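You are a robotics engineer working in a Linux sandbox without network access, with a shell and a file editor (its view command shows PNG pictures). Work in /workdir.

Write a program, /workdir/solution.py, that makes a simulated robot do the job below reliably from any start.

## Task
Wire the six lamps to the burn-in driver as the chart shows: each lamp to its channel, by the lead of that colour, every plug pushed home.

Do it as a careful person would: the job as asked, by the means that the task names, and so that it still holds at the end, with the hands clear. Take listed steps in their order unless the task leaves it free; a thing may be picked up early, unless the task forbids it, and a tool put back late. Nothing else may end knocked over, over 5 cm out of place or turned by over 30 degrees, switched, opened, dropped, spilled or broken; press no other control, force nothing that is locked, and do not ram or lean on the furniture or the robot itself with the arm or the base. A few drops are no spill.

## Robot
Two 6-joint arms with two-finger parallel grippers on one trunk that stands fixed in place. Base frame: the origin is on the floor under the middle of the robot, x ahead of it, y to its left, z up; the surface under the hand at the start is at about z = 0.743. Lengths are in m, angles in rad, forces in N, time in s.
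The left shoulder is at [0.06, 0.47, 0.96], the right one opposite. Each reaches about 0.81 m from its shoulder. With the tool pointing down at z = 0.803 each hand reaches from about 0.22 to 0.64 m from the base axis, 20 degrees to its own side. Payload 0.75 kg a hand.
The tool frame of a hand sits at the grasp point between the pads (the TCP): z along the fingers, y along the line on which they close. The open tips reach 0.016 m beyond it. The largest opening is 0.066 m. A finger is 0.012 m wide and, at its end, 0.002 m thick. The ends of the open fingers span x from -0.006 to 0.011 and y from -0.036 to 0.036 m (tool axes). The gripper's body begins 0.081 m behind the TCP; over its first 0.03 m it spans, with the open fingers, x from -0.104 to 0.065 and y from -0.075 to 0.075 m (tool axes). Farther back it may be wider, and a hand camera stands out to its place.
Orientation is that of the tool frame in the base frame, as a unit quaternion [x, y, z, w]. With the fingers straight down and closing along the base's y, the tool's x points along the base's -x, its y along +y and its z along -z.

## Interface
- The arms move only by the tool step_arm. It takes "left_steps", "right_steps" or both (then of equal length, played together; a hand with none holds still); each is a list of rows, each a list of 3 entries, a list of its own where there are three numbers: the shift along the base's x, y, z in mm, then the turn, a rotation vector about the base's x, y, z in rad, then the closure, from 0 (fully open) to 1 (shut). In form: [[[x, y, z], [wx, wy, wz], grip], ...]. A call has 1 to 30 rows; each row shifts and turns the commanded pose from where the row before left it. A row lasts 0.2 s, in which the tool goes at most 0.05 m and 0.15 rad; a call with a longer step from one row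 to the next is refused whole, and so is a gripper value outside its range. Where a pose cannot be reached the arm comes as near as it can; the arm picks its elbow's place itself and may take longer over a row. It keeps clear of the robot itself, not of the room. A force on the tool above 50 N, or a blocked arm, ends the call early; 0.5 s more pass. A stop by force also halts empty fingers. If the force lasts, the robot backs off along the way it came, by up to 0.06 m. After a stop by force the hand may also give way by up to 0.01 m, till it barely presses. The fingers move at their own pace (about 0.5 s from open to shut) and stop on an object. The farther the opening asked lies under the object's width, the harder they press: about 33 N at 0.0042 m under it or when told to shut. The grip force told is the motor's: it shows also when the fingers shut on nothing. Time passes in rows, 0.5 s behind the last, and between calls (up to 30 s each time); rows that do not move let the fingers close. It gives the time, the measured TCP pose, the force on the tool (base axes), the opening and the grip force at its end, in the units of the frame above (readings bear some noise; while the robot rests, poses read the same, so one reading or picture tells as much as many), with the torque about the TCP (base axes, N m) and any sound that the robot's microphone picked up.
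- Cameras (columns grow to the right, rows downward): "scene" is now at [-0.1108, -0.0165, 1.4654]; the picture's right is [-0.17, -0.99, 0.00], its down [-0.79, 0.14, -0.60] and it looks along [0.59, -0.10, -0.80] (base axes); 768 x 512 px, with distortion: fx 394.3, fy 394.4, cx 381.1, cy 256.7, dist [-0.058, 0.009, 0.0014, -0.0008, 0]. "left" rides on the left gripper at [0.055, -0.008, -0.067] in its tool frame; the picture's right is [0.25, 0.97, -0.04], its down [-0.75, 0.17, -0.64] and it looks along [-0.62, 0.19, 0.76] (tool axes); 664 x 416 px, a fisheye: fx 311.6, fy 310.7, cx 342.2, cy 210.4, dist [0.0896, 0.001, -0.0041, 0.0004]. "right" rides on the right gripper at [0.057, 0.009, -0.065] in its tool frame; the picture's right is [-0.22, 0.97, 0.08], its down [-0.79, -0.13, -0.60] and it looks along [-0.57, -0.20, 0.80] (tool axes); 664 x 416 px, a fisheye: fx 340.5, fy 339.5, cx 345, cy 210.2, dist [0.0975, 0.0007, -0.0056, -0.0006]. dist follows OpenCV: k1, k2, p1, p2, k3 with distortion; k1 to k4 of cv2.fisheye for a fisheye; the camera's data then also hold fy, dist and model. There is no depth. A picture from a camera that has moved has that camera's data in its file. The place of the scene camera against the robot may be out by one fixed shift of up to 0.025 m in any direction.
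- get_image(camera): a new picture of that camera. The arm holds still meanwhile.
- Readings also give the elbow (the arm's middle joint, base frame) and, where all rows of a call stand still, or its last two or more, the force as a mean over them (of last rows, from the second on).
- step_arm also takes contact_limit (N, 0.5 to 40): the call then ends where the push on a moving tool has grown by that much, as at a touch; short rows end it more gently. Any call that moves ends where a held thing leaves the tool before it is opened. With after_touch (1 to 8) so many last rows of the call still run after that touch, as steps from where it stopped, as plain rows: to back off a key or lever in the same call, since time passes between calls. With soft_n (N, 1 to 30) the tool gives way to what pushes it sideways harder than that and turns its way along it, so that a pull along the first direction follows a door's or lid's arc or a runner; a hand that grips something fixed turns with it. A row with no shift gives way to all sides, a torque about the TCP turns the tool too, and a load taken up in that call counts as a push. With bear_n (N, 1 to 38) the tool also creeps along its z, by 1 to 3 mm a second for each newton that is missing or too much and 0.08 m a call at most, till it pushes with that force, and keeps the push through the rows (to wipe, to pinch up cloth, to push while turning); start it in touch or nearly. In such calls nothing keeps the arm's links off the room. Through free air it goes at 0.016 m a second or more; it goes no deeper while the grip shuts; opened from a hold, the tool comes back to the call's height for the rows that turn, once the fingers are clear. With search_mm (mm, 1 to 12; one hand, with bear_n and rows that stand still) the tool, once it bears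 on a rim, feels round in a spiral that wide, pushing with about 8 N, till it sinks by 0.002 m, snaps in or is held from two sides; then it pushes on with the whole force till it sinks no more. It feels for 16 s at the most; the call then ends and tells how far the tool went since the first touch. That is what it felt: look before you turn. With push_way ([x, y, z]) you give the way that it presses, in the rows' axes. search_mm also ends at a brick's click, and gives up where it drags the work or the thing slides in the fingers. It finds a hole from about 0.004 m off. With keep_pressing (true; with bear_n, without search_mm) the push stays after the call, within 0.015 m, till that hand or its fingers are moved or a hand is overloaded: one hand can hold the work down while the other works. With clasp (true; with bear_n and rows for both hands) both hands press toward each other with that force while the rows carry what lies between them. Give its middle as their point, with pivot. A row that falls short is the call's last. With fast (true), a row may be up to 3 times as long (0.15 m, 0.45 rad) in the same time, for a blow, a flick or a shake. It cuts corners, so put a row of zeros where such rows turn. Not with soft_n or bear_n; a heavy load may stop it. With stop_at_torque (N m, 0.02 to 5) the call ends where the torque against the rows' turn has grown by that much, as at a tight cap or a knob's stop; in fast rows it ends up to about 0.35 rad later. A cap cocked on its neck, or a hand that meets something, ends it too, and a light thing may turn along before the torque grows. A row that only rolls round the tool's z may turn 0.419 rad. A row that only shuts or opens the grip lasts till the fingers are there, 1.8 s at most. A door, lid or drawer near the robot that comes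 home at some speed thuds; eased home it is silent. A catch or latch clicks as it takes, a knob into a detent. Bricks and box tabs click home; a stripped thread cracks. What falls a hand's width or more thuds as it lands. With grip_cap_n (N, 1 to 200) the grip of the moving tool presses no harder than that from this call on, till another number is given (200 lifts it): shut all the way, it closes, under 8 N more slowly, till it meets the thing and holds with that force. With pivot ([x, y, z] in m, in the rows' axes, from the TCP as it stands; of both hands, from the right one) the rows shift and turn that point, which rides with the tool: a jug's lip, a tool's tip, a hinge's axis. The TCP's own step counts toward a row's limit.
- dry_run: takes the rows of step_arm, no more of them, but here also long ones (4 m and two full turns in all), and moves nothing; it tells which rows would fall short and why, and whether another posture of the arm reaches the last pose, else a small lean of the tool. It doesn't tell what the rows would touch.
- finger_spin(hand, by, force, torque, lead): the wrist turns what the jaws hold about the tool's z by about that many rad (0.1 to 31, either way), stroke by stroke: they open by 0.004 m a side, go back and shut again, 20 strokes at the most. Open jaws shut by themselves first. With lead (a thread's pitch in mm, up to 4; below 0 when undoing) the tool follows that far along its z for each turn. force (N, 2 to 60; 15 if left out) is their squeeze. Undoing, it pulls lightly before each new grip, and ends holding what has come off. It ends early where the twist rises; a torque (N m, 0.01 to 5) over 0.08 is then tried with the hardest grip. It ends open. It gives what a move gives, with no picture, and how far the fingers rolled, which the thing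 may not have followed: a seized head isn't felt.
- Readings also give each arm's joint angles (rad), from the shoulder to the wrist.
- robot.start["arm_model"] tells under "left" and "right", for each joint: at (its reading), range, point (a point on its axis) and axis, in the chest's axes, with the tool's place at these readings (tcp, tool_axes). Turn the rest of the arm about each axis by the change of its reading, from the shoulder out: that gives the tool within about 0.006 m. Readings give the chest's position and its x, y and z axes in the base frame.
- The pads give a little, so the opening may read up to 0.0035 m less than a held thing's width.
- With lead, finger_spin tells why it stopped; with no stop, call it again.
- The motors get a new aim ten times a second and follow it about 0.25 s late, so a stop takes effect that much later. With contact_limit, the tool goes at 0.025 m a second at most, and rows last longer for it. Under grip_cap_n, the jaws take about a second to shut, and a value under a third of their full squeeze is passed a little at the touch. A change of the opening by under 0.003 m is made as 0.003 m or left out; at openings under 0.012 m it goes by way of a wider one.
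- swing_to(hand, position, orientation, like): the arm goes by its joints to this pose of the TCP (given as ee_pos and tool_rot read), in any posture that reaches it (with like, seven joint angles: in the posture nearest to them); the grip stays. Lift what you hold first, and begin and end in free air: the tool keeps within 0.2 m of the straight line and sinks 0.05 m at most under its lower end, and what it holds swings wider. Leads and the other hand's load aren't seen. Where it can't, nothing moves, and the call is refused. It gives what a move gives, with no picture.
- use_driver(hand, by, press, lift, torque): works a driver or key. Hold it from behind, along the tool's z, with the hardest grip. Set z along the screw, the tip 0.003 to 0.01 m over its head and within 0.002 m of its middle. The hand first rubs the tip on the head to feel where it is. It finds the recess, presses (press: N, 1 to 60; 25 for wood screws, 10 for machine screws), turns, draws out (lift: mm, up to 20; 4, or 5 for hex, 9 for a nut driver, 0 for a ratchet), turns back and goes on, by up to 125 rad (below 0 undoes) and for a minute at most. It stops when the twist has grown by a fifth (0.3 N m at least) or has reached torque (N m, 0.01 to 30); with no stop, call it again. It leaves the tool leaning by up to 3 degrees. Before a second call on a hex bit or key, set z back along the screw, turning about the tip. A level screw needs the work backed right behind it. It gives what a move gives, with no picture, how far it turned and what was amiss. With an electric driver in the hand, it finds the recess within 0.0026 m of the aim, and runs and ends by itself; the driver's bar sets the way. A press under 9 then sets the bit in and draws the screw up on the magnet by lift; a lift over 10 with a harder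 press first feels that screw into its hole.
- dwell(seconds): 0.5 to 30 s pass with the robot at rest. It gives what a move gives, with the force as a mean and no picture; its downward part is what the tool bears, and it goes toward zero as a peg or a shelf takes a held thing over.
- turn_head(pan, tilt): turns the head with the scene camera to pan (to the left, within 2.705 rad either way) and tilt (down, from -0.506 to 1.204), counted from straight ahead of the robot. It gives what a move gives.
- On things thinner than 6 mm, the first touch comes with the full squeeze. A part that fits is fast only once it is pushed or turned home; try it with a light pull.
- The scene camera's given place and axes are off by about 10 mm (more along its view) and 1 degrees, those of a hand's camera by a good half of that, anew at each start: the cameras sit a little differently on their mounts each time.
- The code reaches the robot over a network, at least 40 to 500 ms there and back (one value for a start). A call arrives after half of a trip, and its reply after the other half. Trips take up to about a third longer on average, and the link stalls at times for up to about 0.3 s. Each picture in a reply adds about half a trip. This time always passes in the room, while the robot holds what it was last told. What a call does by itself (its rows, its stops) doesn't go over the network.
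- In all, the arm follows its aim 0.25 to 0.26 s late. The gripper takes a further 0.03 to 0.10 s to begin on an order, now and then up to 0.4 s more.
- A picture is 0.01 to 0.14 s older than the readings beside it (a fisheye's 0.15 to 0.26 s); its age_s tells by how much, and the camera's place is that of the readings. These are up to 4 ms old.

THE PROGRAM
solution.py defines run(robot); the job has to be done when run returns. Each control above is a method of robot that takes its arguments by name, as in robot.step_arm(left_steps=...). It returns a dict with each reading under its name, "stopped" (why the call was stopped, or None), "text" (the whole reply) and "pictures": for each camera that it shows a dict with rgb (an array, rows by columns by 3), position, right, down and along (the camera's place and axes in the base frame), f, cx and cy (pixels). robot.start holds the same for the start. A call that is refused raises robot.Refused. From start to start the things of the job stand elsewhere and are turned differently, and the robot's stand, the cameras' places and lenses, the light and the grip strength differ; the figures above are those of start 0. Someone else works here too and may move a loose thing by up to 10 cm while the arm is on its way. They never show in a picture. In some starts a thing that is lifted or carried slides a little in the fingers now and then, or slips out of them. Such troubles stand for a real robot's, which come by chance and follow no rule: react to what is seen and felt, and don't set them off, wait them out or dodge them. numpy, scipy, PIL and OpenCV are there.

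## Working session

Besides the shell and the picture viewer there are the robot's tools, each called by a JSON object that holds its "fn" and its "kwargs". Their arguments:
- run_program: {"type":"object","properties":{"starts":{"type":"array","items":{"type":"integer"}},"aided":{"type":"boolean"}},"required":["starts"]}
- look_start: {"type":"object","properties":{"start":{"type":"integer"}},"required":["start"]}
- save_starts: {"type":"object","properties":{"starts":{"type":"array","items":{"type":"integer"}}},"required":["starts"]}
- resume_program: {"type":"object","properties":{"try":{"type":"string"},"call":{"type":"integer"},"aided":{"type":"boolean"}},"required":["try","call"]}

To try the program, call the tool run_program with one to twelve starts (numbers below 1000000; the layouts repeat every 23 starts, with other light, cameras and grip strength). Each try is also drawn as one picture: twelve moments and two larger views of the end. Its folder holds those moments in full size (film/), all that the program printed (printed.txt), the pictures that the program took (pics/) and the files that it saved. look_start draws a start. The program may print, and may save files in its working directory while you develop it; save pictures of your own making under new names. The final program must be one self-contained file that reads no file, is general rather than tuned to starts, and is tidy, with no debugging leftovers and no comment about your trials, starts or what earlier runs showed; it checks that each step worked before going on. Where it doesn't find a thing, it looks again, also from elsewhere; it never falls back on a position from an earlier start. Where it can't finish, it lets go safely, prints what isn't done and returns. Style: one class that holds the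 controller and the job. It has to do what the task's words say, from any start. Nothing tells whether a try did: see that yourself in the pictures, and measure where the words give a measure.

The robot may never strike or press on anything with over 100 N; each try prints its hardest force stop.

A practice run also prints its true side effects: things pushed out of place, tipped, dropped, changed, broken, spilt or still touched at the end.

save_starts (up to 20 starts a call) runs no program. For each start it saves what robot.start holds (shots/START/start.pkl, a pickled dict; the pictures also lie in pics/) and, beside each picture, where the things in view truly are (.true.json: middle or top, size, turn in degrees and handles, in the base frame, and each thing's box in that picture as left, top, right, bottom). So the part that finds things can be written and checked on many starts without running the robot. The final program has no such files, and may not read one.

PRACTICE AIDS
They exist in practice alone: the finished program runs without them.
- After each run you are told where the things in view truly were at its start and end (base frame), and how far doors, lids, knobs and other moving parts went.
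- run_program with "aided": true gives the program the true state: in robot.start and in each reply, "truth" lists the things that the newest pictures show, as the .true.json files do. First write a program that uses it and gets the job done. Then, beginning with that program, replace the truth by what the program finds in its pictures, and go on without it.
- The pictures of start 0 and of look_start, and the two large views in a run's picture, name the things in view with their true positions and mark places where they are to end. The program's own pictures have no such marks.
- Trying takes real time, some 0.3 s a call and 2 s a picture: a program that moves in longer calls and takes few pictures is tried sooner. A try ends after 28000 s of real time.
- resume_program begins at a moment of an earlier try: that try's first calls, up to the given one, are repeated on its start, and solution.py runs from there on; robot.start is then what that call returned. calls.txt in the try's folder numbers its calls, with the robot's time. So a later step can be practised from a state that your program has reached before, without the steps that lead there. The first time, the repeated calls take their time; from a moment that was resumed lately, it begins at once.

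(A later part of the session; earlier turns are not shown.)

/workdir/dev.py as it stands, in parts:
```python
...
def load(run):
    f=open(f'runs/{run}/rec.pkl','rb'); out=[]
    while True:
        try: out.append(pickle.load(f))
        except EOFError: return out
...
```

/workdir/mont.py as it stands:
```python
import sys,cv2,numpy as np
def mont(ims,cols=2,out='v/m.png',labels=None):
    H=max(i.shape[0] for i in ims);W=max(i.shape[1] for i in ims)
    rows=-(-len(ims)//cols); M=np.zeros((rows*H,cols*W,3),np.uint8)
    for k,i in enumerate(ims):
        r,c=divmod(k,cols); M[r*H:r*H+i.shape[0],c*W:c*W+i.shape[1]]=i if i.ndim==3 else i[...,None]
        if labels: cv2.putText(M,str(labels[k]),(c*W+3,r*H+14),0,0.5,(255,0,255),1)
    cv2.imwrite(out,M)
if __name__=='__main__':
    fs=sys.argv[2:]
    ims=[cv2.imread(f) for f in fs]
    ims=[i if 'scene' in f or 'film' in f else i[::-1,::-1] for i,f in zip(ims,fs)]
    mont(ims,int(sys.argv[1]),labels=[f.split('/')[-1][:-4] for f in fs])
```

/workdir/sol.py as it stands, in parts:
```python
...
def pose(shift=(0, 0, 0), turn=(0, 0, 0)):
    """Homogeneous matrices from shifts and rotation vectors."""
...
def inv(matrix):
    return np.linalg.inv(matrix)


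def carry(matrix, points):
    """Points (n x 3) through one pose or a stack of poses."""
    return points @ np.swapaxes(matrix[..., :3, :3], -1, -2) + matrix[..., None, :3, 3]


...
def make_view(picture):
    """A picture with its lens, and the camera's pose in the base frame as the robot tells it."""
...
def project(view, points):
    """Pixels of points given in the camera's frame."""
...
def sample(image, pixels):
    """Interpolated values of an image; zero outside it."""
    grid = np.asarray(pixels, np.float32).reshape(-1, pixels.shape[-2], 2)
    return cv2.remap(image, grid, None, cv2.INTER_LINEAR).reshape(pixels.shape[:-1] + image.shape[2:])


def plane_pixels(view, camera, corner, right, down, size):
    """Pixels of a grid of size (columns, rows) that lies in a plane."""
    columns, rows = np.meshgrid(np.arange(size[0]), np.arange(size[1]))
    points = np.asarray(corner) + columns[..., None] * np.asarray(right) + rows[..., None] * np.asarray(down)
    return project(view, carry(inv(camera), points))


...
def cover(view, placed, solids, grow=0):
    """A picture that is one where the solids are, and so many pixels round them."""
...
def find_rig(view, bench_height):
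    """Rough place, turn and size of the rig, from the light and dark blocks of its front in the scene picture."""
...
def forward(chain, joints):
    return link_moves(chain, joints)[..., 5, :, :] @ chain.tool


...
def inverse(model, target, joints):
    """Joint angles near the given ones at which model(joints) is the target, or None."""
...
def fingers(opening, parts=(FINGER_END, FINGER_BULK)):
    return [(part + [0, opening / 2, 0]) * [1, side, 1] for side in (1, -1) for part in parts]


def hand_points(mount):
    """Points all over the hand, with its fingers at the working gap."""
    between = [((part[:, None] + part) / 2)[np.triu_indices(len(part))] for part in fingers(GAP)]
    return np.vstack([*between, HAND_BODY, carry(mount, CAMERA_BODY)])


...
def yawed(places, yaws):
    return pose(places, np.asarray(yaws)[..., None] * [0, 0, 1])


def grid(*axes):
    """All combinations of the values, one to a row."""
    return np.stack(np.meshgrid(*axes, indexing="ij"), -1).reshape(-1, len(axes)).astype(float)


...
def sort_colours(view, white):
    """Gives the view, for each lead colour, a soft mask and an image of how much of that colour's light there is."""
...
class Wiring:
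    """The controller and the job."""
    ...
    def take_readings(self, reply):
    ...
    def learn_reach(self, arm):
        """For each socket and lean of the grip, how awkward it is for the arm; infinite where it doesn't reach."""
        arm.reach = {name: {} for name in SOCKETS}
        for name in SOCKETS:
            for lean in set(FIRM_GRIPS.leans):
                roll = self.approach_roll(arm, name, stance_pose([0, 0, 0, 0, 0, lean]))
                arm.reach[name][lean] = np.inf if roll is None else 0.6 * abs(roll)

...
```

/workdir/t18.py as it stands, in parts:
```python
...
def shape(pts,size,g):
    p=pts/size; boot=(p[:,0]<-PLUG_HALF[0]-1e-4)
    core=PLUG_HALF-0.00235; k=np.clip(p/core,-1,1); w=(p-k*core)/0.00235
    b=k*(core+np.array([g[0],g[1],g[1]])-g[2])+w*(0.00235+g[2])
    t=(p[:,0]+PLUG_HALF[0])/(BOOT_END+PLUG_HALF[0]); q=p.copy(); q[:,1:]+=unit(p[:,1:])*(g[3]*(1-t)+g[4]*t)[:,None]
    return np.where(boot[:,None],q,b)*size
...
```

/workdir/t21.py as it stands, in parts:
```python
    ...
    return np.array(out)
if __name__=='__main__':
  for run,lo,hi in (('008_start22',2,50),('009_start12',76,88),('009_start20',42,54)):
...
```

```bash
cd /workdir && cat src/p2_geom.py src/p3_rig.py src/p6_chart.py; head -c 1500 src/p1_glyphs.py; echo ...; tail -n 5 src/p1_glyphs.py
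```

```text
# ---------------------------------------------------------------- poses, cameras and fitting

def pose(shift=(0, 0, 0), turn=(0, 0, 0)):
    """Homogeneous matrices from shifts and rotation vectors."""
    shift, turn = np.broadcast_arrays(np.asarray(shift, float), np.asarray(turn, float))
    out = np.zeros(shift.shape[:-1] + (4, 4))
    out[..., :3, :3] = Rotation.from_rotvec(turn.reshape(-1, 3).copy()).as_matrix().reshape(shift.shape + (3,))
    out[..., :3, 3] = shift
    out[..., 3, 3] = 1
    return out


def from_six(six):
    return pose(six[..., :3], six[..., 3:6])


def to_six(matrix):
    turn = Rotation.from_matrix(matrix[..., :3, :3].reshape(-1, 3, 3)).as_rotvec()
    return np.concatenate([matrix[..., :3, 3], turn.reshape(matrix.shape[:-2] + (3,))], -1)


def inv(matrix):
    return np.linalg.inv(matrix)


def carry(matrix, points):
    """Points (n x 3) through one pose or a stack of poses."""
    return points @ np.swapaxes(matrix[..., :3, :3], -1, -2) + matrix[..., None, :3, 3]


def unit(vectors):
    return vectors / (np.linalg.norm(vectors, axis=-1, keepdims=True) + 1e-12)


def make_view(picture):
    """A picture with its lens, and the camera's pose in the base frame as the robot tells it."""
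    axes = Rotation.from_matrix(np.array([picture["right"], picture["down"], picture["along"]], float).T)
    rgb = np.asarray(picture["rgb"], np.float32)
    return SimpleNamespace(rgb=rgb, grey=cv2.GaussianBlur(rgb.mean(2), (0, 0), 0.6),
                           focal=np.array([picture["f"], picture.get("fy", picture["f"])], float),
                           centre=np.array([picture["cx"], picture["cy"]], float),
                           dist=np.r_[picture.get("dist", []), np.zeros(5)], fisheye=picture.get("model") == "fisheye",
                           told=pose(picture["position"], axes.as_rotvec()))


def project(view, points):
    """Pixels of points given in the camera's frame."""
    k = view.dist
    if view.fisheye:
        radius = np.hypot(points[..., 0], points[..., 1]) + 1e-12
        angle = np.minimum(np.arctan2(radius, points[..., 2]), 1.5)
        sq = angle * angle
        flat = points[..., :2] * (angle * (1 + sq * (k[0] + sq * (k[1] + sq * (k[2] + sq * k[3])))) / radius)[..., None]
    else:
        x, y = (np.clip(points[..., i] / np.maximum(points[..., 2], 1e-3), -2, 2) for i in (0, 1))
        sq = x * x + y * y
        gain = 1 + sq * (k[0] + sq * (k[1] + sq * k[4]))
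        flat = np.stack([x * gain + 2 * k[2] * x * y + k[3] * (sq + 2 * x * x),
                         y * gain + 2 * k[3] * x * y + k[2] * (sq + 2 * y * y)], -1)
    return flat * view.focal + view.centre


def in_picture(view, pixels, margin=3):
    return np.all((pixels >= margin) & (pixels <= np.array(view.grey.shape[::-1]) - 1 - margin), -1)


def sample(image, pixels):
    """Interpolated values of an image; zero outside it."""
    grid = np.asarray(pixels, np.float32).reshape(-1, pixels.shape[-2], 2)
    return cv2.remap(image, grid, None, cv2.INTER_LINEAR).reshape(pixels.shape[:-1] + image.shape[2:])


def plane_pixels(view, camera, corner, right, down, size):
    """Pixels of a grid of size (columns, rows) that lies in a plane."""
    columns, rows = np.meshgrid(np.arange(size[0]), np.arange(size[1]))
    points = np.asarray(corner) + columns[..., None] * np.asarray(right) + rows[..., None] * np.asarray(down)
    return project(view, carry(inv(camera), points))


def find_edges(image, pixels, normals, reach):
    """Along each normal: the offset and the steepness of the rise in the image nearest to the pixel."""
    steps = np.arange(-reach - 1.5, reach + 1.6, 0.5)
    line = pixels[:, None] + steps[:, None] * normals[:, None]
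    aside = (normals[:, ::-1] * [1, -1])[:, None]
    profile = (sample(image, line - aside) + sample(image, line) + sample(image, line + aside)) / 3
    slope = 2 * gaussian_filter1d(profile, 1.0, axis=1, order=1, mode="nearest")
    crest = (slope >= np.roll(slope, 1, 1)) & (slope >= np.roll(slope, -1, 1)) & (np.abs(steps) <= reach)
    best = np.clip(np.argmax(slope * crest * np.exp(-(steps / reach) ** 2), 1), 1, len(steps) - 2)
    each = np.arange(len(pixels))
    before, top, after = (slope[each, best + i] for i in (-1, 0, 1))
    between = np.clip(0.5 * (before - after) / np.minimum(before - 2 * top + after, -1e-9), -1, 1)
    return steps[best] + 0.5 * between, top * crest[each, best]


def solve(residuals, start, spread, centre=0.0, rounds=3, soft=2.0):
    """Robust Gauss-Newton fit with a Gaussian prior. residuals takes a stack of parameter vectors.

    Returns the parameters, the information that the data gave on them, and the residuals.
    """
    x, spread = np.array(start, float), np.asarray(spread, float)
    probes = np.vstack([np.zeros(len(x)), 1e-6 * np.eye(len(x))])
    for _ in range(rounds):
        values = residuals(x + probes)
        slopes = (values[1:] - values[0]) / 1e-6
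        weighted = slopes / (1 + (values[0] / soft) ** 2)
        information = weighted @ slopes.T
        x -= np.linalg.solve(information + np.diag(spread ** -2), weighted @ values[0] + (x - centre) / spread ** 2)
    return x, information, residuals(x[None])[0]


def silhouette(view, placed, vertices, spacing=3.0):
    """The outline of a convex solid posed in the camera's frame: its own points, their pixels and outward normals."""
    local = carry(placed, vertices)
    ahead = unit(unit(local).mean(0))
    across = np.linalg.svd(ahead[None])[2][1:]
    flat = local @ across.T / np.maximum(local @ ahead, 1e-3)[:, None]
    hull = cv2.convexHull(np.float32(1000 * flat), returnPoints=False)[:, 0]
    corners = vertices[np.r_[hull, hull[0]]]
    run = np.r_[0, np.cumsum(np.linalg.norm(np.diff(project(view, carry(placed, corners)), axis=0), axis=1))]
    at = np.linspace(0, run[-1], max(int(run[-1] / spacing), 8), endpoint=False)
    points = np.stack([np.interp(at, run, column) for column in corners.T], 1)
    pixels = project(view, carry(placed, points))
    normals = unit(np.roll(pixels, -1, 0) - np.roll(pixels, 1, 0))[:, ::-1] * [1, -1]
    return points, pixels, normals * np.sign(np.sum(normals * (pixels - pixels.mean(0))))


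def cover(view, placed, solids, grow=0):
    """A picture that is one where the solids are, and so many pixels round them."""
    mask = np.zeros(view.grey.shape, np.float32)
    for solid in solids:
        outline = [np.int32(np.round(silhouette(view, placed, solid)[1]))]
        cv2.fillPoly(mask, outline, 1)
        if grow:
            cv2.polylines(mask, outline, True, 1, 2 * grow)
    return mask


def edge_errors(view, placed, points, found, normals):
    """How far, across the edges, the points lie in the picture from where the edges were found."""
    return np.sum((project(view, carry(placed, points)) - found) * normals, -1)


# ---------------------------------------------------------------- the rig and the chart

def glyph_loops(name):
    return [np.array([corner.split(",") for corner in loop.split()], float) * 1e-4 for loop in GLYPHS[name].split("/")]


def along_line(corners, spacing):
    """Evenly spaced points of a polyline, and the normals to their left."""
    run = np.r_[0, np.cumsum(np.linalg.norm(np.diff(corners, axis=0), axis=1))]
    at = np.arange(spacing / 2, run[-1], spacing)
    before, points, after = (np.stack([np.interp(at + d, run, c) for c in corners.T], 1) for d in (-7e-4, 0, 7e-4))
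    straight = np.linalg.norm(after - before, axis=1) > 0.00133
    return points[straight], (unit(after - before)[:, ::-1] * [-1, 1])[straight]


def rig_outline():
    """Edge points on the rig's front, with normals that point to the lighter side."""
    parts = []
    angles = np.arange(16) * np.pi / 8
    ring = np.stack([np.cos(angles), np.sin(angles)], 1)
    for name, y in SOCKETS.items():
        for loop in glyph_loops(name):
            points, normals = along_line(np.vstack([loop, loop[:1]]), 0.0015)
            parts.append((points + [-y, SOCKET_HEIGHT], normals * (1 if name.isdigit() else -1), "label"))
        parts.append((ring * (0.003 if name.isdigit() else 0.0034) + [-y, SOCKET_HEIGHT], ring, "socket"))
    for low, high, top, shade in BOXES:
        foot, normals = along_line(np.array([[0.005 - high, FOOT], [-0.005 - low, FOOT]]), 0.003)
        parts.append((foot, normals * shade, "foot"))
        if shade < 0:
            points, normals = along_line(np.array([[-low, 0.01], [-low, top], [-high, top], [-high, 0.01]]), 0.005)
            parts.append((points, -normals, "rim"))
    points, normals = (np.vstack([part[i] for part in parts]) @ [[0, -1, 0], [0, 0, 1]] for i in (0, 1))
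    return SimpleNamespace(points=points, normals=normals, kinds=np.concatenate([[k] * len(p) for p, _, k in parts]))


RIG = rig_outline()


def sized(points, size):
    """Points of the rig for a size, or a stack of sizes: each box grows about its own place on the bench."""
    y = points[..., 1:2]
    places = (np.abs(y) > 0.15) * (np.sign(y) * [0, SOCKETS["B"], 0] + [-0.02, 0, 0])
    return places + np.asarray(size)[..., None, None] * (points - places)


def front_pattern(size):
    """The rig's front as a picture of 1 mm pixels, with the rig frame's origin in column 420 and row 115."""
    def fill(shade, *loops):
        loops = [sized(np.c_[np.zeros(len(loop)), loop], size)[:, 1:] for loop in loops]
        cv2.fillPoly(pattern, [np.int32(np.round([420, 115] - 1000 * loop)) for loop in loops], shade)

    pattern = np.full((135, 840), 0.3, np.float32)
    for low, high, top, shade in BOXES:
        fill(1, [[low, FOOT], [high, FOOT], [high, top + 0.013 + 0.02 * (shade < 0)], [low, top + 0.013 + 0.02 * (shade < 0)]])
        fill(max(shade, 0.1), [[low, FOOT], [high, FOOT], [high, top], [low, top]])
    for name, y in SOCKETS.items():
        fill(float(name.isdigit()), *(loop * [-1, 1] + [y, SOCKET_HEIGHT] for loop in glyph_loops(name)))
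        if name.isalpha():
            fill(0.1, [[y - 0.018, 0.085], [y + 0.018, 0.085], [y + 0.018, 0.14], [y - 0.018, 0.14]])
    return pattern


def find_rig(view, bench_height):
    """Rough place, turn and size of the rig, from the light and dark blocks of its front in the scene picture."""
    step = 0.004

    def matches(yaws, sizes, zooms):
        patterns = [(size, zoom, cv2.resize(front_pattern(size), None, fx=zoom / 4, fy=zoom / 4,
                                            interpolation=cv2.INTER_AREA)) for size in sizes for zoom in zooms]
        for yaw in yaws:
            plane = pose([0.57, 0.1, bench_height], [0, 0, yaw])
            flat = sample(view.rgb.min(2), plane_pixels(view, inv(plane) @ view.told, [0, 0.85, 0.26],
                                                        [0, -step, 0], [0, 0, -step], (425, 110)))
            for size, zoom, pattern in patterns:
                _, score, _, (column, row) = cv2.minMaxLoc(cv2.matchTemplate(flat, pattern, cv2.TM_CCOEFF_NORMED))
                foot = [0, 0.85 - (column - 0.5) * step - 0.42 * zoom, 0.26 - (row - 0.5) * step - 0.115 * zoom]
                yield score, yaw, size, zoom, tuple(carry(plane, np.array([foot]))[0])

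    _, yaw, _, zoom, _ = max(matches(np.arange(-0.42, 0.43, 0.02), [0.95, 1.05], np.arange(0.8, 1.22, 0.03)))
    near = np.linspace(-1, 1, 9)
    score, yaw, size, _, foot = max(matches(yaw + 0.03 * near, np.arange(0.86, 1.15, 0.01), zoom + 0.04 * near))
    eye = view.told[:3, 3]
    return score, np.r_[eye + (foot - eye) * (bench_height - eye[2]) / (foot[2] - eye[2]), yaw, size]


def face_edges(view, camera, size):
    """The rig's edge points that this camera should see well: their indices, pixels and normals in the picture."""
    points = sized(RIG.points, size)
    local = carry(inv(camera), points)
    pixels = project(view, local)
    fineness = -camera[0, 3] / np.sum(local ** 2, 1) * view.focal[0] / 1000
    good = in_picture(view, pixels, 6) & (fineness > 0.55) & (sample(view.hidden, pixels) < 0.5)
    ahead = project(view, carry(inv(camera), points + 1e-4 * np.cross(RIG.normals, [1, 0, 0])))
    lighter = project(view, carry(inv(camera), points + 1e-4 * RIG.normals))
    normals = unit(ahead - pixels)[:, ::-1] * [1, -1]
    normals *= np.sign(np.sum(normals * (lighter - pixels), 1))[:, None]
    return np.flatnonzero(good), pixels[good], normals[good]


def search_face(view, camera, size, span):
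    """The camera pose within about span of the given one under which the rig's edges fit the picture best."""
    index, _, _ = face_edges(view, camera, size)
    if len(index) < 30:
        return camera
    points, normals = sized(RIG.points[index], size), RIG.normals[index]
    middle = np.array([0, np.median(points[:, 1]), SOCKET_HEIGHT])
    step = max(0.0008, span / 25)
    margin = int(span / step) + 1
    corner = np.array([0, points[:, 1].max(), points[:, 2].max()])
    cells = np.round((corner - points)[:, 1:] / step).astype(int)
    pattern = np.zeros((cells[:, 1].max() + 1, cells[:, 0].max() + 1, 2), np.float32)
    np.add.at(pattern, (cells[:, 1], cells[:, 0]), -normals[:, 1:])
    grid = (pattern.shape[1] + 2 * margin, pattern.shape[0] + 2 * margin)
    corner += [0, margin * step, margin * step]

    def match(trial):
        flat = sample(view.grey, plane_pixels(view, trial, corner, [0, -step, 0], [0, 0, -step], grid))
        flat = cv2.GaussianBlur(flat, (0, 0), 0.9)
        slope = np.stack([cv2.Sobel(flat, cv2.CV_32F, 1, 0), cv2.Sobel(flat, cv2.CV_32F, 0, 1)], -1)
        slope /= np.sqrt(np.sum(slope ** 2, -1, keepdims=True) + 30 ** 2)
        _, score, _, at = cv2.minMaxLoc(cv2.matchTemplate(slope, pattern, cv2.TM_CCORR))
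        return score, pose([0, (at[0] - margin) * step, (at[1] - margin) * step]) @ trial

    def varied(depth, roll, yaw):
        return pose(middle, [roll, 0, yaw]) @ pose(depth * unit(camera[:3, 3] - middle) - middle) @ camera

    wide = span > 0.02
    trials = [match(varied(depth * span, roll, yaw)) for depth in np.linspace(-0.7, 0.7, 7 if wide else 3)
              for roll in (np.linspace(-0.12, 0.12, 9) if wide else [0]) for yaw in ((-0.06, 0, 0.06) if wide else [0])]
    return max(trials, key=lambda trial: trial[0])[1]


def locate_camera(view, guess, size, span):
    """The pose of a hand camera in the rig frame and the rig's size, with their covariance; None if it isn't seen."""
    spread = np.r_[[span / 3] * 3, [1.5 * span] * 3, span / 3]
    x = np.r_[to_six(inv(guess) @ search_face(view, guess, size, span)), 0]
    for reach in (8, 6, 6, 4, 3, 2, 1.5) if span > 0.02 else (4, 3, 2, 1.5):
        index, pixels, normals = face_edges(view, guess @ from_six(x), size + x[6])
        if len(index) < 30:
            return None
        offsets, steepness = find_edges(view.grey, pixels, normals, reach)
        labels = RIG.kinds[index] == "label"
        seen = steepness > np.where(labels, 9, 3)
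        points, normals, kinds = RIG.points[index][seen], normals[seen], RIG.kinds[index][seen]
        found = pixels[seen] + offsets[seen, None] * normals
        noise = np.select([kinds == "foot", kinds == "rim"], [0.6, 1.0], 0.3) * reach / 1.5

        def residuals(xs):
            return edge_errors(view, inv(guess @ from_six(xs)), sized(points, size + xs[:, 6]), found, normals) / noise

        x, information, rest = solve(residuals, x, spread)
    marks = np.sum((kinds == "label") & (np.abs(rest) < 2.5))
    if marks < max(18, 0.65 * labels.sum()):
        return None
    return SimpleNamespace(camera=guess @ from_six(x), size=size + x[6], doubt=inv(information / 4 + np.eye(7)),
                           marks=marks, share=marks / labels.sum())


def find_white(views, size):
    """The colour of the lamp boxes' white fronts in these views."""
    points = sized(np.array([[0, side * y, 0.022] for side in (1, -1) for y in np.linspace(0.18, 0.37, 30)]), size)
    samples = [np.ones((1, 3))]
    for view in views:
        pixels = project(view, carry(inv(view.camera), points))
        samples.append(sample(view.rgb, pixels)[sample(1 - view.hidden, pixels) > 0.9] + 1)
    samples = np.vstack(samples)
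    return np.median(samples / samples[:, 1:2], 0)


def read_chart(view, camera):
    return dict(zip("ABCDEF235164", ["red", "blue", "yellow", "green", "white", "orange"] * 2))
# Outlines of the labels in tenths of a millimetre from their socket (right, up), the ink to their left.
GLYPHS = {
    "A": "-24,297 -30,290 -60,204 -92,122 -92,111 -85,110 -55,114 -42,150 -36,157 7,159 18,156 32,156 38,152 51,114"
         " 73,109 88,110 90,117 84,129 62,190 31,271 28,285 22,294 17,298 -2,296 -16,299 / -2,258 2,255 23,198 "
         "23,191 15,186 -1,184 -21,189 -27,193 -12,240 -5,255",
    "B": "-84,298 -86,293 -87,273 -84,185 -85,134 -83,113 -67,108 -39,111 -28,108 -8,111 14,108 51,114 71,126 "
         "79,134 86,151 86,173 81,186 76,193 51,207 54,213 66,222 74,236 76,259 69,276 63,283 48,292 23,298 -14,300"
         " -37,298 -56,301 / -44,187 -41,191 -25,193 -9,191 14,193 31,188 39,184 46,175 47,156 39,146 26,138 11,137"
         " -3,138 -22,136 -43,139 -46,143 / -45,266 -41,269 -14,271 18,268 28,263 33,257 36,245 34,236 29,228 "
         "15,222 -29,221 -40,223 -44,228",
    "C": "-47,286 -60,276 -72,261 -80,245 -85,221 -85,187 -79,164 -70,146 -58,132 -44,122 -28,115 -16,114 -7,110 "
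         "24,112 44,117 57,122 77,142 84,152 84,161 71,168 57,170 52,168 39,150 21,141 -9,141 -22,147 -33,156 "
         "-43,174 -46,197 -46,228 -37,248 -27,259 -21,263 -5,268 22,268 36,261 57,241 64,242 79,248 83,252 82,258 "
         "72,273 57,286 46,291 27,296 -9,298 -23,295",
    "D": "-80,296 -82,293 -82,114 -78,111 -64,109 -55,111 -44,109 -33,111 1,110 29,115 57,133 69,146 79,167 85,198 "
         "82,234 72,258 62,270 42,285 5,297 -45,298 -50,296 / -26,270 4,26...
    "6": "-8,302 -24,298 -37,291 -52,271 -62,237 -64,201 -57,164 -47,148 -24,130 6,127 27,132 45,144 55,162 58,185 "
         "55,206 49,218 42,227 32,233 20,238 4,240 -7,238 -23,230 -28,232 -25,253 -15,269 -7,274 10,271 25,259 "
         "42,261 50,265 50,271 47,278 34,294 16,301 / -11,212 7,211 15,205 20,196 22,182 20,174 15,163 5,157 "
         "-13,159 -21,168 -27,186 -25,198 -19,207",
}
```

```bash
cd /workdir && cat dev.py; sed -n '/^177 JOB/,/^198 JOB/p;/^442 JOB/,/^499 JOB/p' runs/013_start20/out.txt | cut -c1-200; grep plugs runs/013_start20/out.txt | tail -3;  sed -n '/^468 JOB/,/^502 JOB/p' runs/013_start15/out.txt | cut -c1-200
```

```text
from sol import *
import pickle,json,time,sys,glob
from mont import mont
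np.set_printoptions(precision=3,suppress=True,linewidth=190)
def toolpose(s,h): return pose(s[h+'_ee_pos'],Rotation.from_quat(s[h+'_tool_rot']).as_rotvec())
def u8(rgb,g=1): return np.ascontiguousarray((255*(np.clip(rgb,0,255)/255)**g).astype(np.uint8)[...,::-1])
def zoom(v,c,w,h,k,g=1,pts=(),flip=True):
    c=np.round(c).astype(int); im=cv2.getRectSubPix(u8(v.rgb,g),(2*w+1,2*h+1),(float(c[0]),float(c[1]))); im=cv2.resize(im,None,fx=k,fy=k,interpolation=cv2.INTER_CUBIC)
    for P,col in pts:
        for p in np.reshape(P,(-1,2)):
            q=(p-c+[w,h]+0.5)*k-0.5; cv2.circle(im,(int(round(q[0])),int(round(q[1]))),1 if k>1.5 else 0,col,-1)
    return np.ascontiguousarray(im[::-1,::-1]) if flip else im
def rays(v,uv):
    K=np.array([[v.focal[0],0,v.centre[0]],[0,v.focal[1],v.centre[1]],[0,0,1]]); n=cv2.fisheye.undistortPoints(np.array(uv,float).reshape(-1,1,2),K,v.dist[:4]).reshape(-1,2)
    return unit(np.c_[n,np.ones(len(n))])
def load(run):
    f=open(f'runs/{run}/rec.pkl','rb'); out=[]
    while True:
        try: out.append(pickle.load(f))
        except EOFError: return out
class Fake:
    def __init__(s,start): s.start=start
def views_of(run):
    """[(call, hand, view)] with joints/opening attached"""
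    L=load(run); j=Wiring(Fake(L[0][2])); out=[]; hist={a.name:[a.joints] for a in j.arms}
    for n,(name,k,r) in enumerate(L[1:],1):
        if name=='get_image':
            c=k['camera']; v=make_view(r['pictures'][c]); v.call=n; v.hand=c
            if c!='scene':
                a=j.arms[c=='right']; v.joints=a.joints; v.opening=a.opening; v.state=j.state
            out.append(v)
        elif 'left_ee_pos' in r: j.take_readings(r)
    return L,j,out
def replay(run,verbose=False):
    """calibrated job + views with camera poses"""
    L,j,V=views_of(run); s,rig=find_rig(V[0],0.743); j.expected[:5]=j.numbers[:5]=rig; out=[]
    for a in j.arms:
        W=[v for v in V if v.hand==a.name]
        if not W: continue
        a.mount,n=fit_mount(W[:3],inv(forward(a.chain,W[2].joints))@W[2].told)
        for k,v in enumerate(W[3:]):
            a.joints,a.opening=v.joints,v.opening; j.picture=lambda arm: v
            pre=j.true_pose(a,a.joints,a.mount)
            j.look(a,**({} if k>4 else dict(spans=(0.021,0.05) if k else (0.05,)))); s=v.sighting; out.append(v)
            if verbose: print(v.call,s and (s.marks,round(s.share,2),(to_six(inv(pre)@v.camera)*1000).round(1),round(s.size,4)),round(j.size,4))
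    for v in out:
        a=j.arms[v.hand=='right']; a.joints,a.opening=v.joints,v.opening; j.picture=lambda arm: v; j.look(a,learn=False)
    del j.picture
    return L,j,out,[v for v in V if v.hand=='scene']
def cached(run):
    n,V,S,M=pickle.load(open(f'runs/{run}/views.pkl','rb'))
    for v in V+S:
        v.rgb=v.rgb.astype(np.float32); v.grey=cv2.GaussianBlur(v.rgb.mean(2),(0,0),0.6)
    for v in V: v.hidden=v.hidden.astype(np.float32)
    for v in S: v.camera=inv(pose(n[:3],[0,0,n[3]]))@v.told; v.hidden=np.zeros_like(v.grey)
    return n,V,S,M
RUNS=['006_start3','006_start8']+[f'007_start{s}' for s in (1,12,13,14,15,16,17,18,19,20,21,22)]
def white_of(W,size):
    P=sized(np.array([[0,s*y,0.022] for s in (1,-1) for y in np.linspace(.18,.37,30)]),size); wh=[]
    for v in W:
        px=project(v,carry(inv(v.camera),P)); ok=in_picture(v,px)&(sample(v.hidden,px)<.5); wh.append(sample(v.rgb,px)[ok])
    wh=np.vstack(wh); return np.median(wh/wh[:,1:2],0)
def draw_plugs(im,v,plugs,size,camera=None,flip=True,k=1):
    camera=v.camera if camera is None else camera
    im=cv2.resize(im,None,fx=k,fy=k,interpolation=cv2.INTER_CUBIC)
    if flip: im=np.ascontiguousarray(im[::-1,::-1])
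    f=lambda p:(np.array(im.shape[1::-1])-1-((p+.5)*k-.5)) if flip else (p+.5)*k-.5
    for p in plugs:
        _,px,_=plug_outline(v,inv(camera)@p.pose,size)
        for q in f(px): cv2.circle(im,tuple(int(round(t)) for t in q),0,(255,0,255),-1)
        t=f(project(v,carry(inv(camera)@p.pose,np.array([[PIN_TIP*size,0,0]])))[0]).round().astype(int)
        cv2.circle(im,tuple(map(int,t)),1,(255,255,0),-1); cv2.putText(im,'%s%d'%(p.colour[0],p.score*100),(int(t[0])+2,int(t[1])-3),0,0.35,(255,255,255),1)
    return im
PAL=np.float32([[0,0,255],[0,140,255],[0,255,255],[0,220,0],[255,80,0],[255,255,255]])
def labels(v): return np.clip(np.dstack([v.masks[c] for c in COLOURS])@PAL,0,255)*(1-v.hidden[...,None])+60*v.hidden[...,None]
177 JOB right white E 0.0 0.59 0.5 [-74.5 -122.9 6.3 1624.1 -200.0 381.9] False
180    refit 0.98 [-3.7 2.1 -0.2 -17.2 29.3 -10.9]
182    refit 0.99 [0.2 0.2 0.0 -0.3 -3.8 -0.9]
184    shut 0.011
186    held 0.86 0.86 [-1.7 0.0 0.2 6.2 1.3 373.5] None
188    held 0.34 0.53 [-0.8 -0.2 3.3 6.0 -0.4 611.4] None
190    held 0.32 0.41 [-1.3 -0.2 3.8 -2.1 -0.5 612.1] None
194 FAILED
198 plugs o91(-269,-116,2.2) g76(-187,-61,1.3) g54(-153,-45,1.8) w84(-191,-33,1.4) w63(-36,-189,0.5)
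198 JOB right white E 0.0 0.4 0.5 [-38.1 -190.0 6.7 513.5 -199.9 439.9] False
442 JOB left yellow 5 0.0 0.18 0.5 [-258.2 54.2 6.2 -3484.1 0.0 378.3] False
445    refit 0.97 [-1.6 4.7 2.1 -34.0 56.1 -12.4]
447    refit 0.97 [-0.6 0.4 1.1 -51.0 21.4 -2.4]
449    shut 0.012
451    held 0.82 0.82 [-1.2 0.1 2.3 -10.9 -2.3 380.8] None
454    held 1.0 1.0 [-1.2 0.2 2.6 0.6 -2.6 378.0] 24
456    held 1.0 1.0 [-1.3 0.2 2.7 -0.4 -2.7 375.3] None
464    push [-0.3 -0.6 3.4] -0.3 -0.2 -0.1 -0.0 -0.0 False
466    held 1.0 1.0 [-1.4 0.1 3.2 -5.5 -3.0 372.6] None
468    held 1.0 1.0 [-1.5 0.0 3.4 -6.0 -3.1 369.7] 27
475    push [-0.9 -0.2 0.1] 0.6 1.4 2.2 3.6 False
477    held 1.0 1.0 [-1.8 -0.0 3.6 5.6 -3.3 367.0] None
479    held 0.99 1.0 [-1.9 -0.1 3.8 3.9 -3.2 364.3] 28
486    push [-0.0 -0.6 -0.4] 0.6 2.3 3.0 4.3 False
491 FAILED
492    CALL heard: thud
499 plugs y86(-201,34,-1.7)
499 JOB left yellow 5 0.0 -0.01 0.5 [-200.8 35.9 6.2 -1694.8 0.0 391.1] False
535 plugs
541 plugs
550 plugs
468 JOB right orange 4 0.0 0.33 0.5 [-241.5 -119.6 6.3 3130.6 0.0 395.6] False
471    refit 0.92 [-6.1 -1.5 10.3 31.1 36.8 -26.4]
473    refit 0.99 [3.8 -0.9 -4.4 137.1 60.2 8.7]
475    shut 0.0115
477    held 1.0 1.0 [-3.7 -0.1 3.6 4.1 2.9 381.1] None
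480    held 0.92 0.89 [-3.7 0.0 3.9 1.0 3.3 379.0] 28
482    held 0.96 0.96 [-3.8 0.1 4.1 2.7 3.3 376.8] 33
490    push [-1.0 1.3 3.1] -0.9 -0.8 -0.7 -0.6 -0.5 False
492    held 0.95 0.99 [-4.2 0.1 5.0 7.7 3.6 374.8] 36
496 FAILED
502 plugs o70(-239,-63,1.3)
502 JOB right orange 4 0.0 0.37 0.5 [-239.7 -65.4 6.8 1327.6 0.0 393.0] False
```

```bash
cd /workdir && cat > d2.py <<'E'
from sol import *
import pickle,json,time,sys,glob,re
np.set_printoptions(precision=1,suppress=True,linewidth=200)
def u8(rgb,g=1): return np.ascontiguousarray((255*(np.clip(rgb,0,255)/255)**g).astype(np.uint8)[...,::-1])
def stream(path):
    f=open(path,'rb'); out=[]
    while True:
        try: out.append(pickle.load(f))
        except (EOFError,pickle.UnpicklingError): return out
def toolpose(s,h): return pose(s[h+'_ee_pos'],Rotation.from_quat(s[h+'_tool_rot']).as_rotvec())
class Fake:
    def __init__(s,start): s.start=start
class Run:
    def __init__(s,name):
        s.name=name; s.L=stream(f'runs/{name}/rec.pkl'); s.looks={l['call']:l for l in stream(f'runs/{name}/looks.pkl')}
        s.white={}; s.mount={}
        for l in s.looks.values():
            s.mount[l['hand']]=l['mount']
            if l['white'] is not None: s.white[l['hand']]=l['white']
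        s.numbers=l['numbers']; s.size=s.numbers[4]
    def raw(s,call):
        name,k,r=s.L[call]; p=dict(r['pictures'][k['camera']]); p['rgb']=cv2.imdecode(p['rgb'],1)[...,::-1]; return make_view(p)
    def view(s,call,colours=True):
        v=s.raw(call); l=s.looks[call]; v.__dict__.update(l)
        v.hidden=cover(v,inv(v.mount),fingers(v.opening),4)
        if colours: sort_colours(v,s.white[v.hand])
        return v
    def job(s,call):
        """the controller as it was after that call"""
        j=Wiring(Fake(s.L[0][2])); j.note=print
        n=max(i for i in range(call+1) if 'left_ee_pos' in s.L[i][2]); j.take_readings(s.L[n][2])
        l=s.looks[max(c for c in s.looks if c<=call)]; j.numbers=l['numbers']; j.home=set(l['home'])
        j.chart=dict(zip("ABCDEF235164", ["red", "blue", "yellow", "green", "white", "orange"] * 2))
        for a in j.arms:
            a.mount=s.mount[a.name]; a.points=hand_points(a.mount); a.white=s.white[a.name]; a.parked=a.name!=l['hand']
        for a in j.arms: j.learn_reach(a)
        return j
def flip(im): return np.ascontiguousarray(im[::-1,::-1])
def tile(ims,cols,path='v/a.png',k=1):
    h=max(i.shape[0] for i in ims); w=max(i.shape[1] for i in ims)
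    ims=[cv2.copyMakeBorder(np.uint8(i),0,h-i.shape[0],0,w-i.shape[1],cv2.BORDER_CONSTANT) for i in ims]
    ims+= [0*ims[0]]*(-len(ims)%cols)
    im=np.vstack([np.hstack(ims[i:i+cols]) for i in range(0,len(ims),cols)])
    cv2.imwrite(path,cv2.resize(im,None,fx=k,fy=k,interpolation=cv2.INTER_AREA if k<1 else cv2.INTER_CUBIC))
def shot(r,c,g=1):
    v=r.raw(c); im=u8(v.rgb,g); im=flip(im) if c in r.looks else im
    cv2.putText(im,str(c),(5,20),0,.7,(255,255,255),2); return im
def mosaic(views,z=0.003):
    P = grid(np.arange(0.02, -0.42, -0.001), np.arange(0.5, -0.5, -0.001), [z]).reshape(440, 1000, 3)
    im = np.zeros((440, 1000, 3), np.uint8); best = np.full((440, 1000), np.inf)
    for v in views:
        loc = carry(inv(v.camera), P); px = project(v, loc); d = np.linalg.norm(loc, axis=-1); b = (d < best) & (sample(1 - v.hidden, px) > .9)
        im[b] = sample(v.rgb, px)[b][:, ::-1]; best[b] = d[b]
    return im
if __name__=='__main__':
    r=Run(sys.argv[1]); cs=[int(a) for a in sys.argv[4:]]
    tile([shot(r,c) for c in cs],int(sys.argv[2]),k=float(sys.argv[3]))
E
cat > t30.py <<'E'
from d2 import *
r=Run(sys.argv[1]); lo,hi=int(sys.argv[2]),int(sys.argv[3])
j=Wiring(Fake(r.L[0][2]))
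cmd={a.name:toolpose(r.L[0][2],a.name) for a in j.arms}
for n,(name,k,rep) in enumerate(r.L[1:],1):
    if name!='step_arm': continue
    prev={a.name:a.joints for a in j.arms}
    j.take_readings(rep)
    for a in j.arms:
        rows=k.get(a.name+'_steps')
        if not rows: continue
        T=cmd[a.name]
        for s,w,g in rows:
            T=T.copy(); T[:3,3]+=np.array(s)/1000; T[:3,:3]=Rotation.from_rotvec(w).as_matrix()@T[:3,:3]
        if rep['stopped']: T=toolpose(rep,a.name)
        cmd[a.name]=T
        q=inverse(lambda q:forward(a.chain,q),T,a.joints)
        if lo<=n<=hi and q is not None: print(n,a.name,len(rows),'moved',(a.joints-prev[a.name])*1000,'lead',(q-a.joints)*1000,rep[a.name+'_contact_force'])
E
export OMP_NUM_THREADS=1 OPENBLAS_NUM_THREADS=1; python3 t30.py 013_start20 450 480;  python3 t30.py 013_start15 476 492
```

```text
450 left 6 moved [  1.1 -86.4  -9.1 -10.9 106.8  27.6] lead [ -3.9 -39.9   7.4  11.6 -38.9 -11.7] [-0.6, 2.4, -9.8]
452 left 30 moved [-109.1  121.7 -276.7  -48.4 -422.8 2646.6] lead [  6.7  11.8 -28.6 -24.7   2.3  27.5] [-14.5, 14.7, 3.8]
453 left 20 moved [  45.7  260.1 -403.8 -335.1  162.3  979. ] lead [ -3.9  12.1 -34.7   4.3  21.8  -5.6] [-21.5, 21.0, 3.3]
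455 left 8 moved [-22.2  -5.1  26.6 -11.8 -74.5  18.8] lead [ -2.8 -34.1 -23.3   0.7  13.8  -4.3] [16.2, -16.8, -6.7]
457 left 7 moved [-11.6   2.7 -44.5  23.5  20.3 -42.2] lead [ -2.2   9.2 -42.7  -1.2  22.7  -4. ] [-25.5, 23.9, 0.9]
458 left 6 moved [-1.3  1.5 -4.2  6.   3.6 -5. ] lead [-13.8   6.7 -42.7 -12.6  17.4   0.4] [-4.4, -1.5, 3.1]
459 left 6 moved [-0.2  0.1 -0.2  0.2 -0.2  0.3] lead [-26.4   5.4 -46.3 -18.1  15.8  -0.3] [-6.1, -2.8, 2.5]
460 left 6 moved [-0.2  0.2 -0.3  1.  -0.5 -0.1] lead [-38.9   4.1 -49.8 -24.4  14.4  -0.7] [-12.2, -3.4, 2.9]
461 left 6 moved [-0.6  0.  -0.2  1.9 -0.3  0.1] lead [-51.2   2.9 -53.5 -31.7  12.9  -1.3] [-22.1, 4.2, 2.6]
462 left 6 moved [ 0.1  0.1 -0.4 -0.3  0.4  1.6] lead [-64.1   1.7 -56.9 -36.8  10.7  -3.5] [-32.2, 9.0, 2.4]
463 left 6 moved [-1.1  0.6 -3.3  4.3  5.5 -3.6] lead [-33.5  -3.6 -42.1 -11.   11.6 -10.3] [-32.6, 20.5, -1.6]
464 left 6 moved [ -1.4  -1.4   1.    6.3   2.5 -10.1] lead [ -6.5  -6.3 -38.3  -3.6  17.5  -0.8] [-18.4, 16.9, -2.9]
465 left 6 moved [ 26.  -52.5 116.  -54.  -66.5  78. ] lead [  3.7 -34.2 -18.2  -6.2  14.2   5.4] [23.1, -22.6, -5.9]
467 left 5 moved [ -9.1  15.7 -50.9  17.7  31.9 -34.2] lead [ -3.2  15.4 -38.5   4.   22.   -9. ] [-22.2, 22.3, 2.3]
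469 left 6 moved [-14.4  42.6 -62.6  20.6  28.5 -31.9] lead [ -4.2  22.1 -51.7   2.6  30.2  -8.6] [-23.3, 22.7, 3.5]
470 left 6 moved [ -4.3   4.   -7.2   9.1   2.  -11.9] lead [-12.1  15.3 -45.2 -12.5  25.    4. ] [-27.6, 21.7, 3.3]
471 left 6 moved [-0.6  3.9 -9.5  1.2  6.1  0. ] lead [-26.1  15.1 -49.3 -17.6  21.3   0.2] [-30.8, 20.7, 3.7]
472 left 6 moved [-0.5  1.9 -3.   0.5 -2.2 -2.1] lead [-39.3  14.3 -54.7 -22.9  23.8   0.2] [-22.0, 8.7, 3.8]
473 left 6 moved [ -2.5   5.6 -12.    4.9   6.9  -6.8] lead [-50.5  10.1 -51.5 -32.5  17.3   4.8] [-39.3, 19.8, 2.8]
474 left 6 moved [-0.8  0.  -0.5  2.5  0.3 -2. ] lead [-34.   13.2 -49.  -12.5  17.7  -6.8] [-31.9, 19.5, 3.4]
475 left 6 moved [-0.7  1.8 -5.4  3.7  6.9 -3.1] lead [ -7.4   6.6 -35.4  -4.1  13.8  -2.8] [-24.8, 22.0, 0.6]
476 left 6 moved [ 27.2 -63.6 154.  -51.2 -78.3  78. ] lead [  4.4 -31.3 -24.9  -4.   17.6   2.3] [24.4, -22.1, -6.9]
478 left 6 moved [ -2.7   9.3 -64.8  14.   41.5 -17.4] lead [ -3.6  18.4 -48.5   5.5  28.9  -9.1] [-20.6, 21.2, 3.1]
480 left 6 moved [-16.1  48.6 -77.4  22.9  37.9 -30.7] lead [ -3.8  18.2 -48.2   1.6  27.8  -7.8] [-23.7, 23.3, 4.5]
476 right 6 moved [  0.7 -88.3 -15.5 -20.2 105.4  30.3] lead [  4.2 -31.    2.9  11.1 -37.7  -8. ] [-2.0, -1.7, -8.7]
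478 right 30 moved [ -17.2  165.5 -337.3 -392.2 -339.3 2952.6] lead [ 10.6  21.2 -37.5 -24.   14.3  25.1] [-13.5, -15.5, 1.7]
479 right 16 moved [  13.6  172.2 -244.7 -153.5  129.   467.3] lead [  0.4  23.  -45.1  -2.6  17.8   3.2] [-17.4, -18.1, 4.3]
481 right 8 moved [-25.6  -2.   12.6   6.4 -74.   -5.4] lead [  0.4 -17.1 -38.7  -5.7  18.2   2.3] [18.5, 20.8, -6.4]
483 right 6 moved [-11.    6.9 -44.9  12.4  27.2 -27.6] lead [ -1.8  23.  -52.2 -10.3  21.6   4.9] [-18.7, -15.0, 3.0]
484 right 6 moved [-0.   3.1 -7.3  2.   6.9  1.9] lead [-14.   17.  -45.  -18.7  11.6   4.1] [-7.6, -0.6, 3.6]
485 right 6 moved [-0.6  0.1 -0.3  2.2 -0.1 -4. ] lead [-26.5  15.9 -48.4 -26.4  10.2   7.6] [-24.3, -11.4, 1.9]
486 right 6 moved [-0.1  0.5 -1.6 -0.1  2.   1.9] lead [-39.4  14.2 -50.1 -32.    6.4   5.3] [-26.1, -10.7, 3.7]
487 right 6 moved [-0.1  0.1 -0.1 -0.3 -0.2  2. ] lead [-52.5  12.9 -53.4 -37.3   5.    2.9] [-27.0, -5.7, 3.0]
488 right 6 moved [-0.7 -0.7  0.7  2.  -0.9 -4. ] lead [-64.8  12.5 -57.6 -44.9   4.3   6.4] [-31.9, -6.5, 3.0]
489 right 6 moved [-1.   0.7 -5.2  5.   8.3 -1. ] lead [-31.1  13.7 -55.6 -24.8  13.9   2.6] [-25.7, -12.1, 1.2]
490 right 6 moved [ 0.1 -0.5 -1.4  0.6  4.7  3.1] lead [ -4.7   9.8 -51.6 -10.5  19.8   1.5] [-11.0, -8.6, -1.6]
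491 right 6 moved [ 19.9 -46.3 108.4 -44.6 -69.4  55.9] lead [  8.8 -17.8 -33.7 -11.6  17.6   9. ] [18.4, 18.7, -5.9]
```

```bash
cd /workdir && export OMP_NUM_THREADS=1 OPENBLAS_NUM_THREADS=1; cat > t31.py <<'E'
from d2 import *
ims=[]
for name,lo,hi in (('013_start15',524,553),('013_start20',522,551)):
    r=Run(name); cs=[c for c in r.looks if lo<c<hi]; V=[r.view(c) for c in cs]
    print(name,r.numbers[:5]*1000,[(c,v.hand[0],(v.camera[:3,3]*1000).round().tolist()) for c,v in zip(cs,V)])
    ims.append(mosaic(V[:6]))
tile(ims,1)
E
python3 t31.py
```

```text
013_start15 [551.9 -36.2 744.1 -98.  968.3] [(526, 'r', [-243.0, -57.0, 272.0]), (528, 'r', [-243.0, -201.0, 271.0]), (530, 'r', [-243.0, -338.0, 267.0]), (533, 'l', [-249.0, 335.0, 266.0]), (535, 'l', [-248.0, 197.0, 269.0]), (537, 'l', [-248.0, 54.0, 268.0]), (539, 'l', [-216.0, 126.0, 240.0]), (541, 'l', [-213.0, 265.0, 251.0]), (543, 'l', [-214.0, 406.0, 247.0]), (546, 'r', [-211.0, -409.0, 233.0]), (548, 'r', [-209.0, -270.0, 235.0]), (550, 'r', [-210.0, -128.0, 233.0]), (552, 'r', [-210.0, 10.0, 231.0])]
013_start20 [564.3 107.5 743.8  61.3 928.6] [(524, 'l', [-244.0, -89.0, 269.0]), (526, 'l', [-246.0, 59.0, 267.0]), (528, 'l', [-244.0, 196.0, 264.0]), (530, 'l', [-245.0, 335.0, 263.0]), (533, 'r', [-241.0, -332.0, 257.0]), (535, 'r', [-241.0, -192.0, 258.0]), (537, 'r', [-211.0, -121.0, 232.0]), (539, 'r', [-209.0, -261.0, 236.0]), (541, 'r', [-211.0, -401.0, 240.0]), (544, 'l', [-215.0, 407.0, 232.0]), (546, 'l', [-212.0, 266.0, 231.0]), (548, 'l', [-213.0, 127.0, 230.0]), (550, 'l', [-213.0, -13.0, 230.0])]
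```

View /workdir/v/a.png

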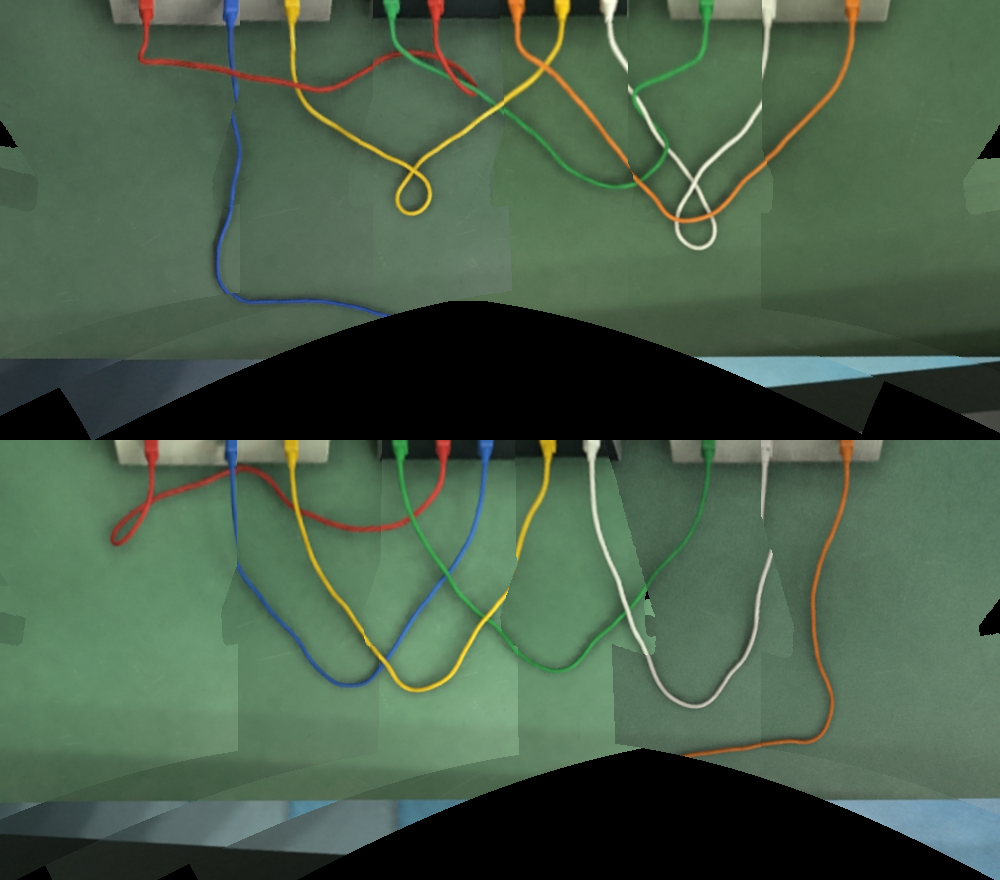

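```bash
cd /workdir && export OMP_NUM_THREADS=1 OPENBLAS_NUM_THREADS=1; ls runs | tr '\n' ' '; cat > t32.py <<'E'
from d2 import *
import os
out=[]
for d in sorted(glob.glob('runs/0*_start*')):
    n=int(d[5:8])
    if n<6 or not os.path.exists(d+'/rec.pkl'): continue
    f=open(d+'/rec.pkl','rb')
    for _ in range(12):
        name,k,r=pickle.load(f)
        if name=='get_image' and k['camera']=='scene':
            p=dict(r['pictures']['scene'])
            if n>=13: p['rgb']=cv2.imdecode(p['rgb'],1)[...,::-1]
            s,rig=find_rig(make_view(p),0.743); out.append((d,p,rig)); break
pickle.dump(out,open('scenes.pkl','wb')); print(len(out))
ims=[]
for d,p,rig in out[::5][:8]:
    v=make_view(p); cam=inv(yawed(rig[:3],rig[3]))@v.told
    ims.append(u8(sample(v.rgb,plane_pixels(v,cam,[0.13,0.3,0.44],[0,-.002,0],[0,0,-.002],(300,180)))))
tile(ims,4)
E
python3 t32.py
```

```text
003_start0 004_start0 004_start1 004_start10 004_start11 004_start2 004_start3 004_start4 004_start5 004_start6 004_start7 004_start8 004_start9 005_start0 005_start23 006_start3 006_start8 007_start1 007_start12 007_start13 007_start14 007_start15 007_start16 007_start17 007_start18 007_start19 007_start20 007_start21 007_start22 008_start22 009_start12 009_start20 010_start12 010_start15 010_start17 010_start20 011_start0 011_start15 011_start17 011_start20 012_start0 013_start0 013_start12 013_start15 013_start20 Traceback (most recent call last):
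  File "/workdir/t32.py", line 9, in <module>
    name,k,r=pickle.load(f)
             ~~~~~~~~~~~^^^
EOFError: Ran out of input
```

View /workdir/v/a.png

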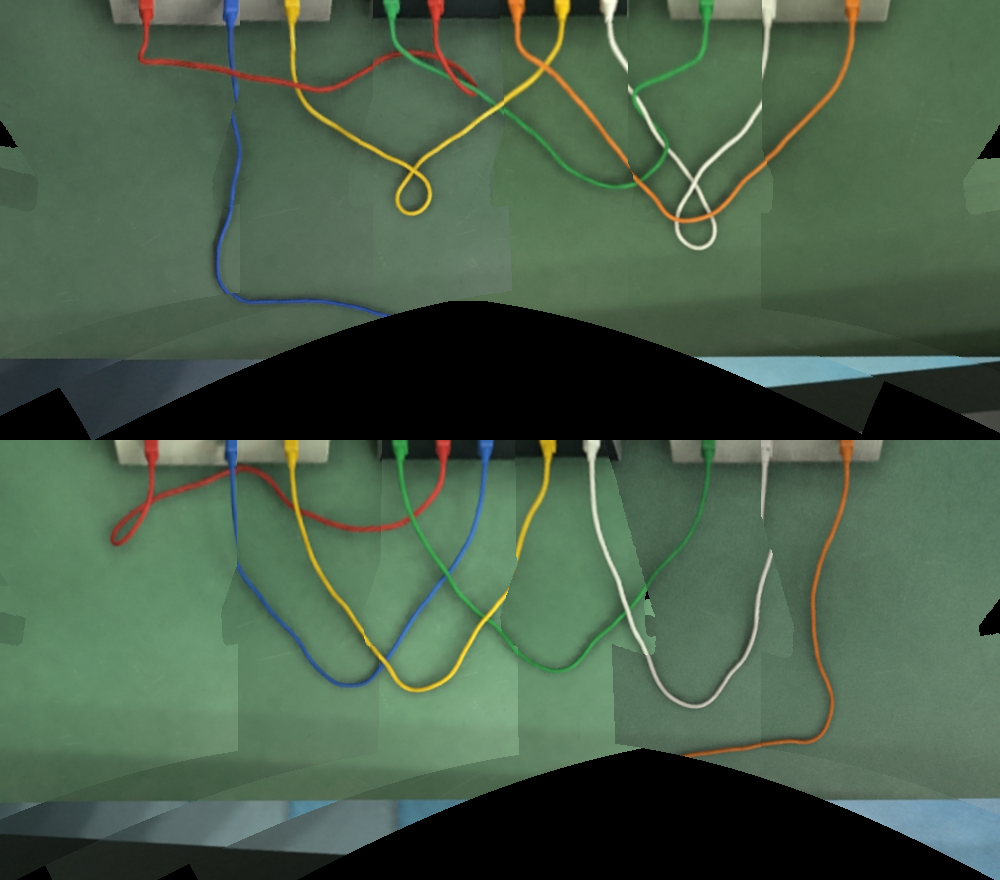

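```bash
cd /workdir && export OMP_NUM_THREADS=1 OPENBLAS_NUM_THREADS=1; sed -i 's/^        name,k,r=pickle.load(f)/        try: name,k,r=pickle.load(f)\n        except EOFError: break/' t32.py && python3 t32.py
```

```text
28
```

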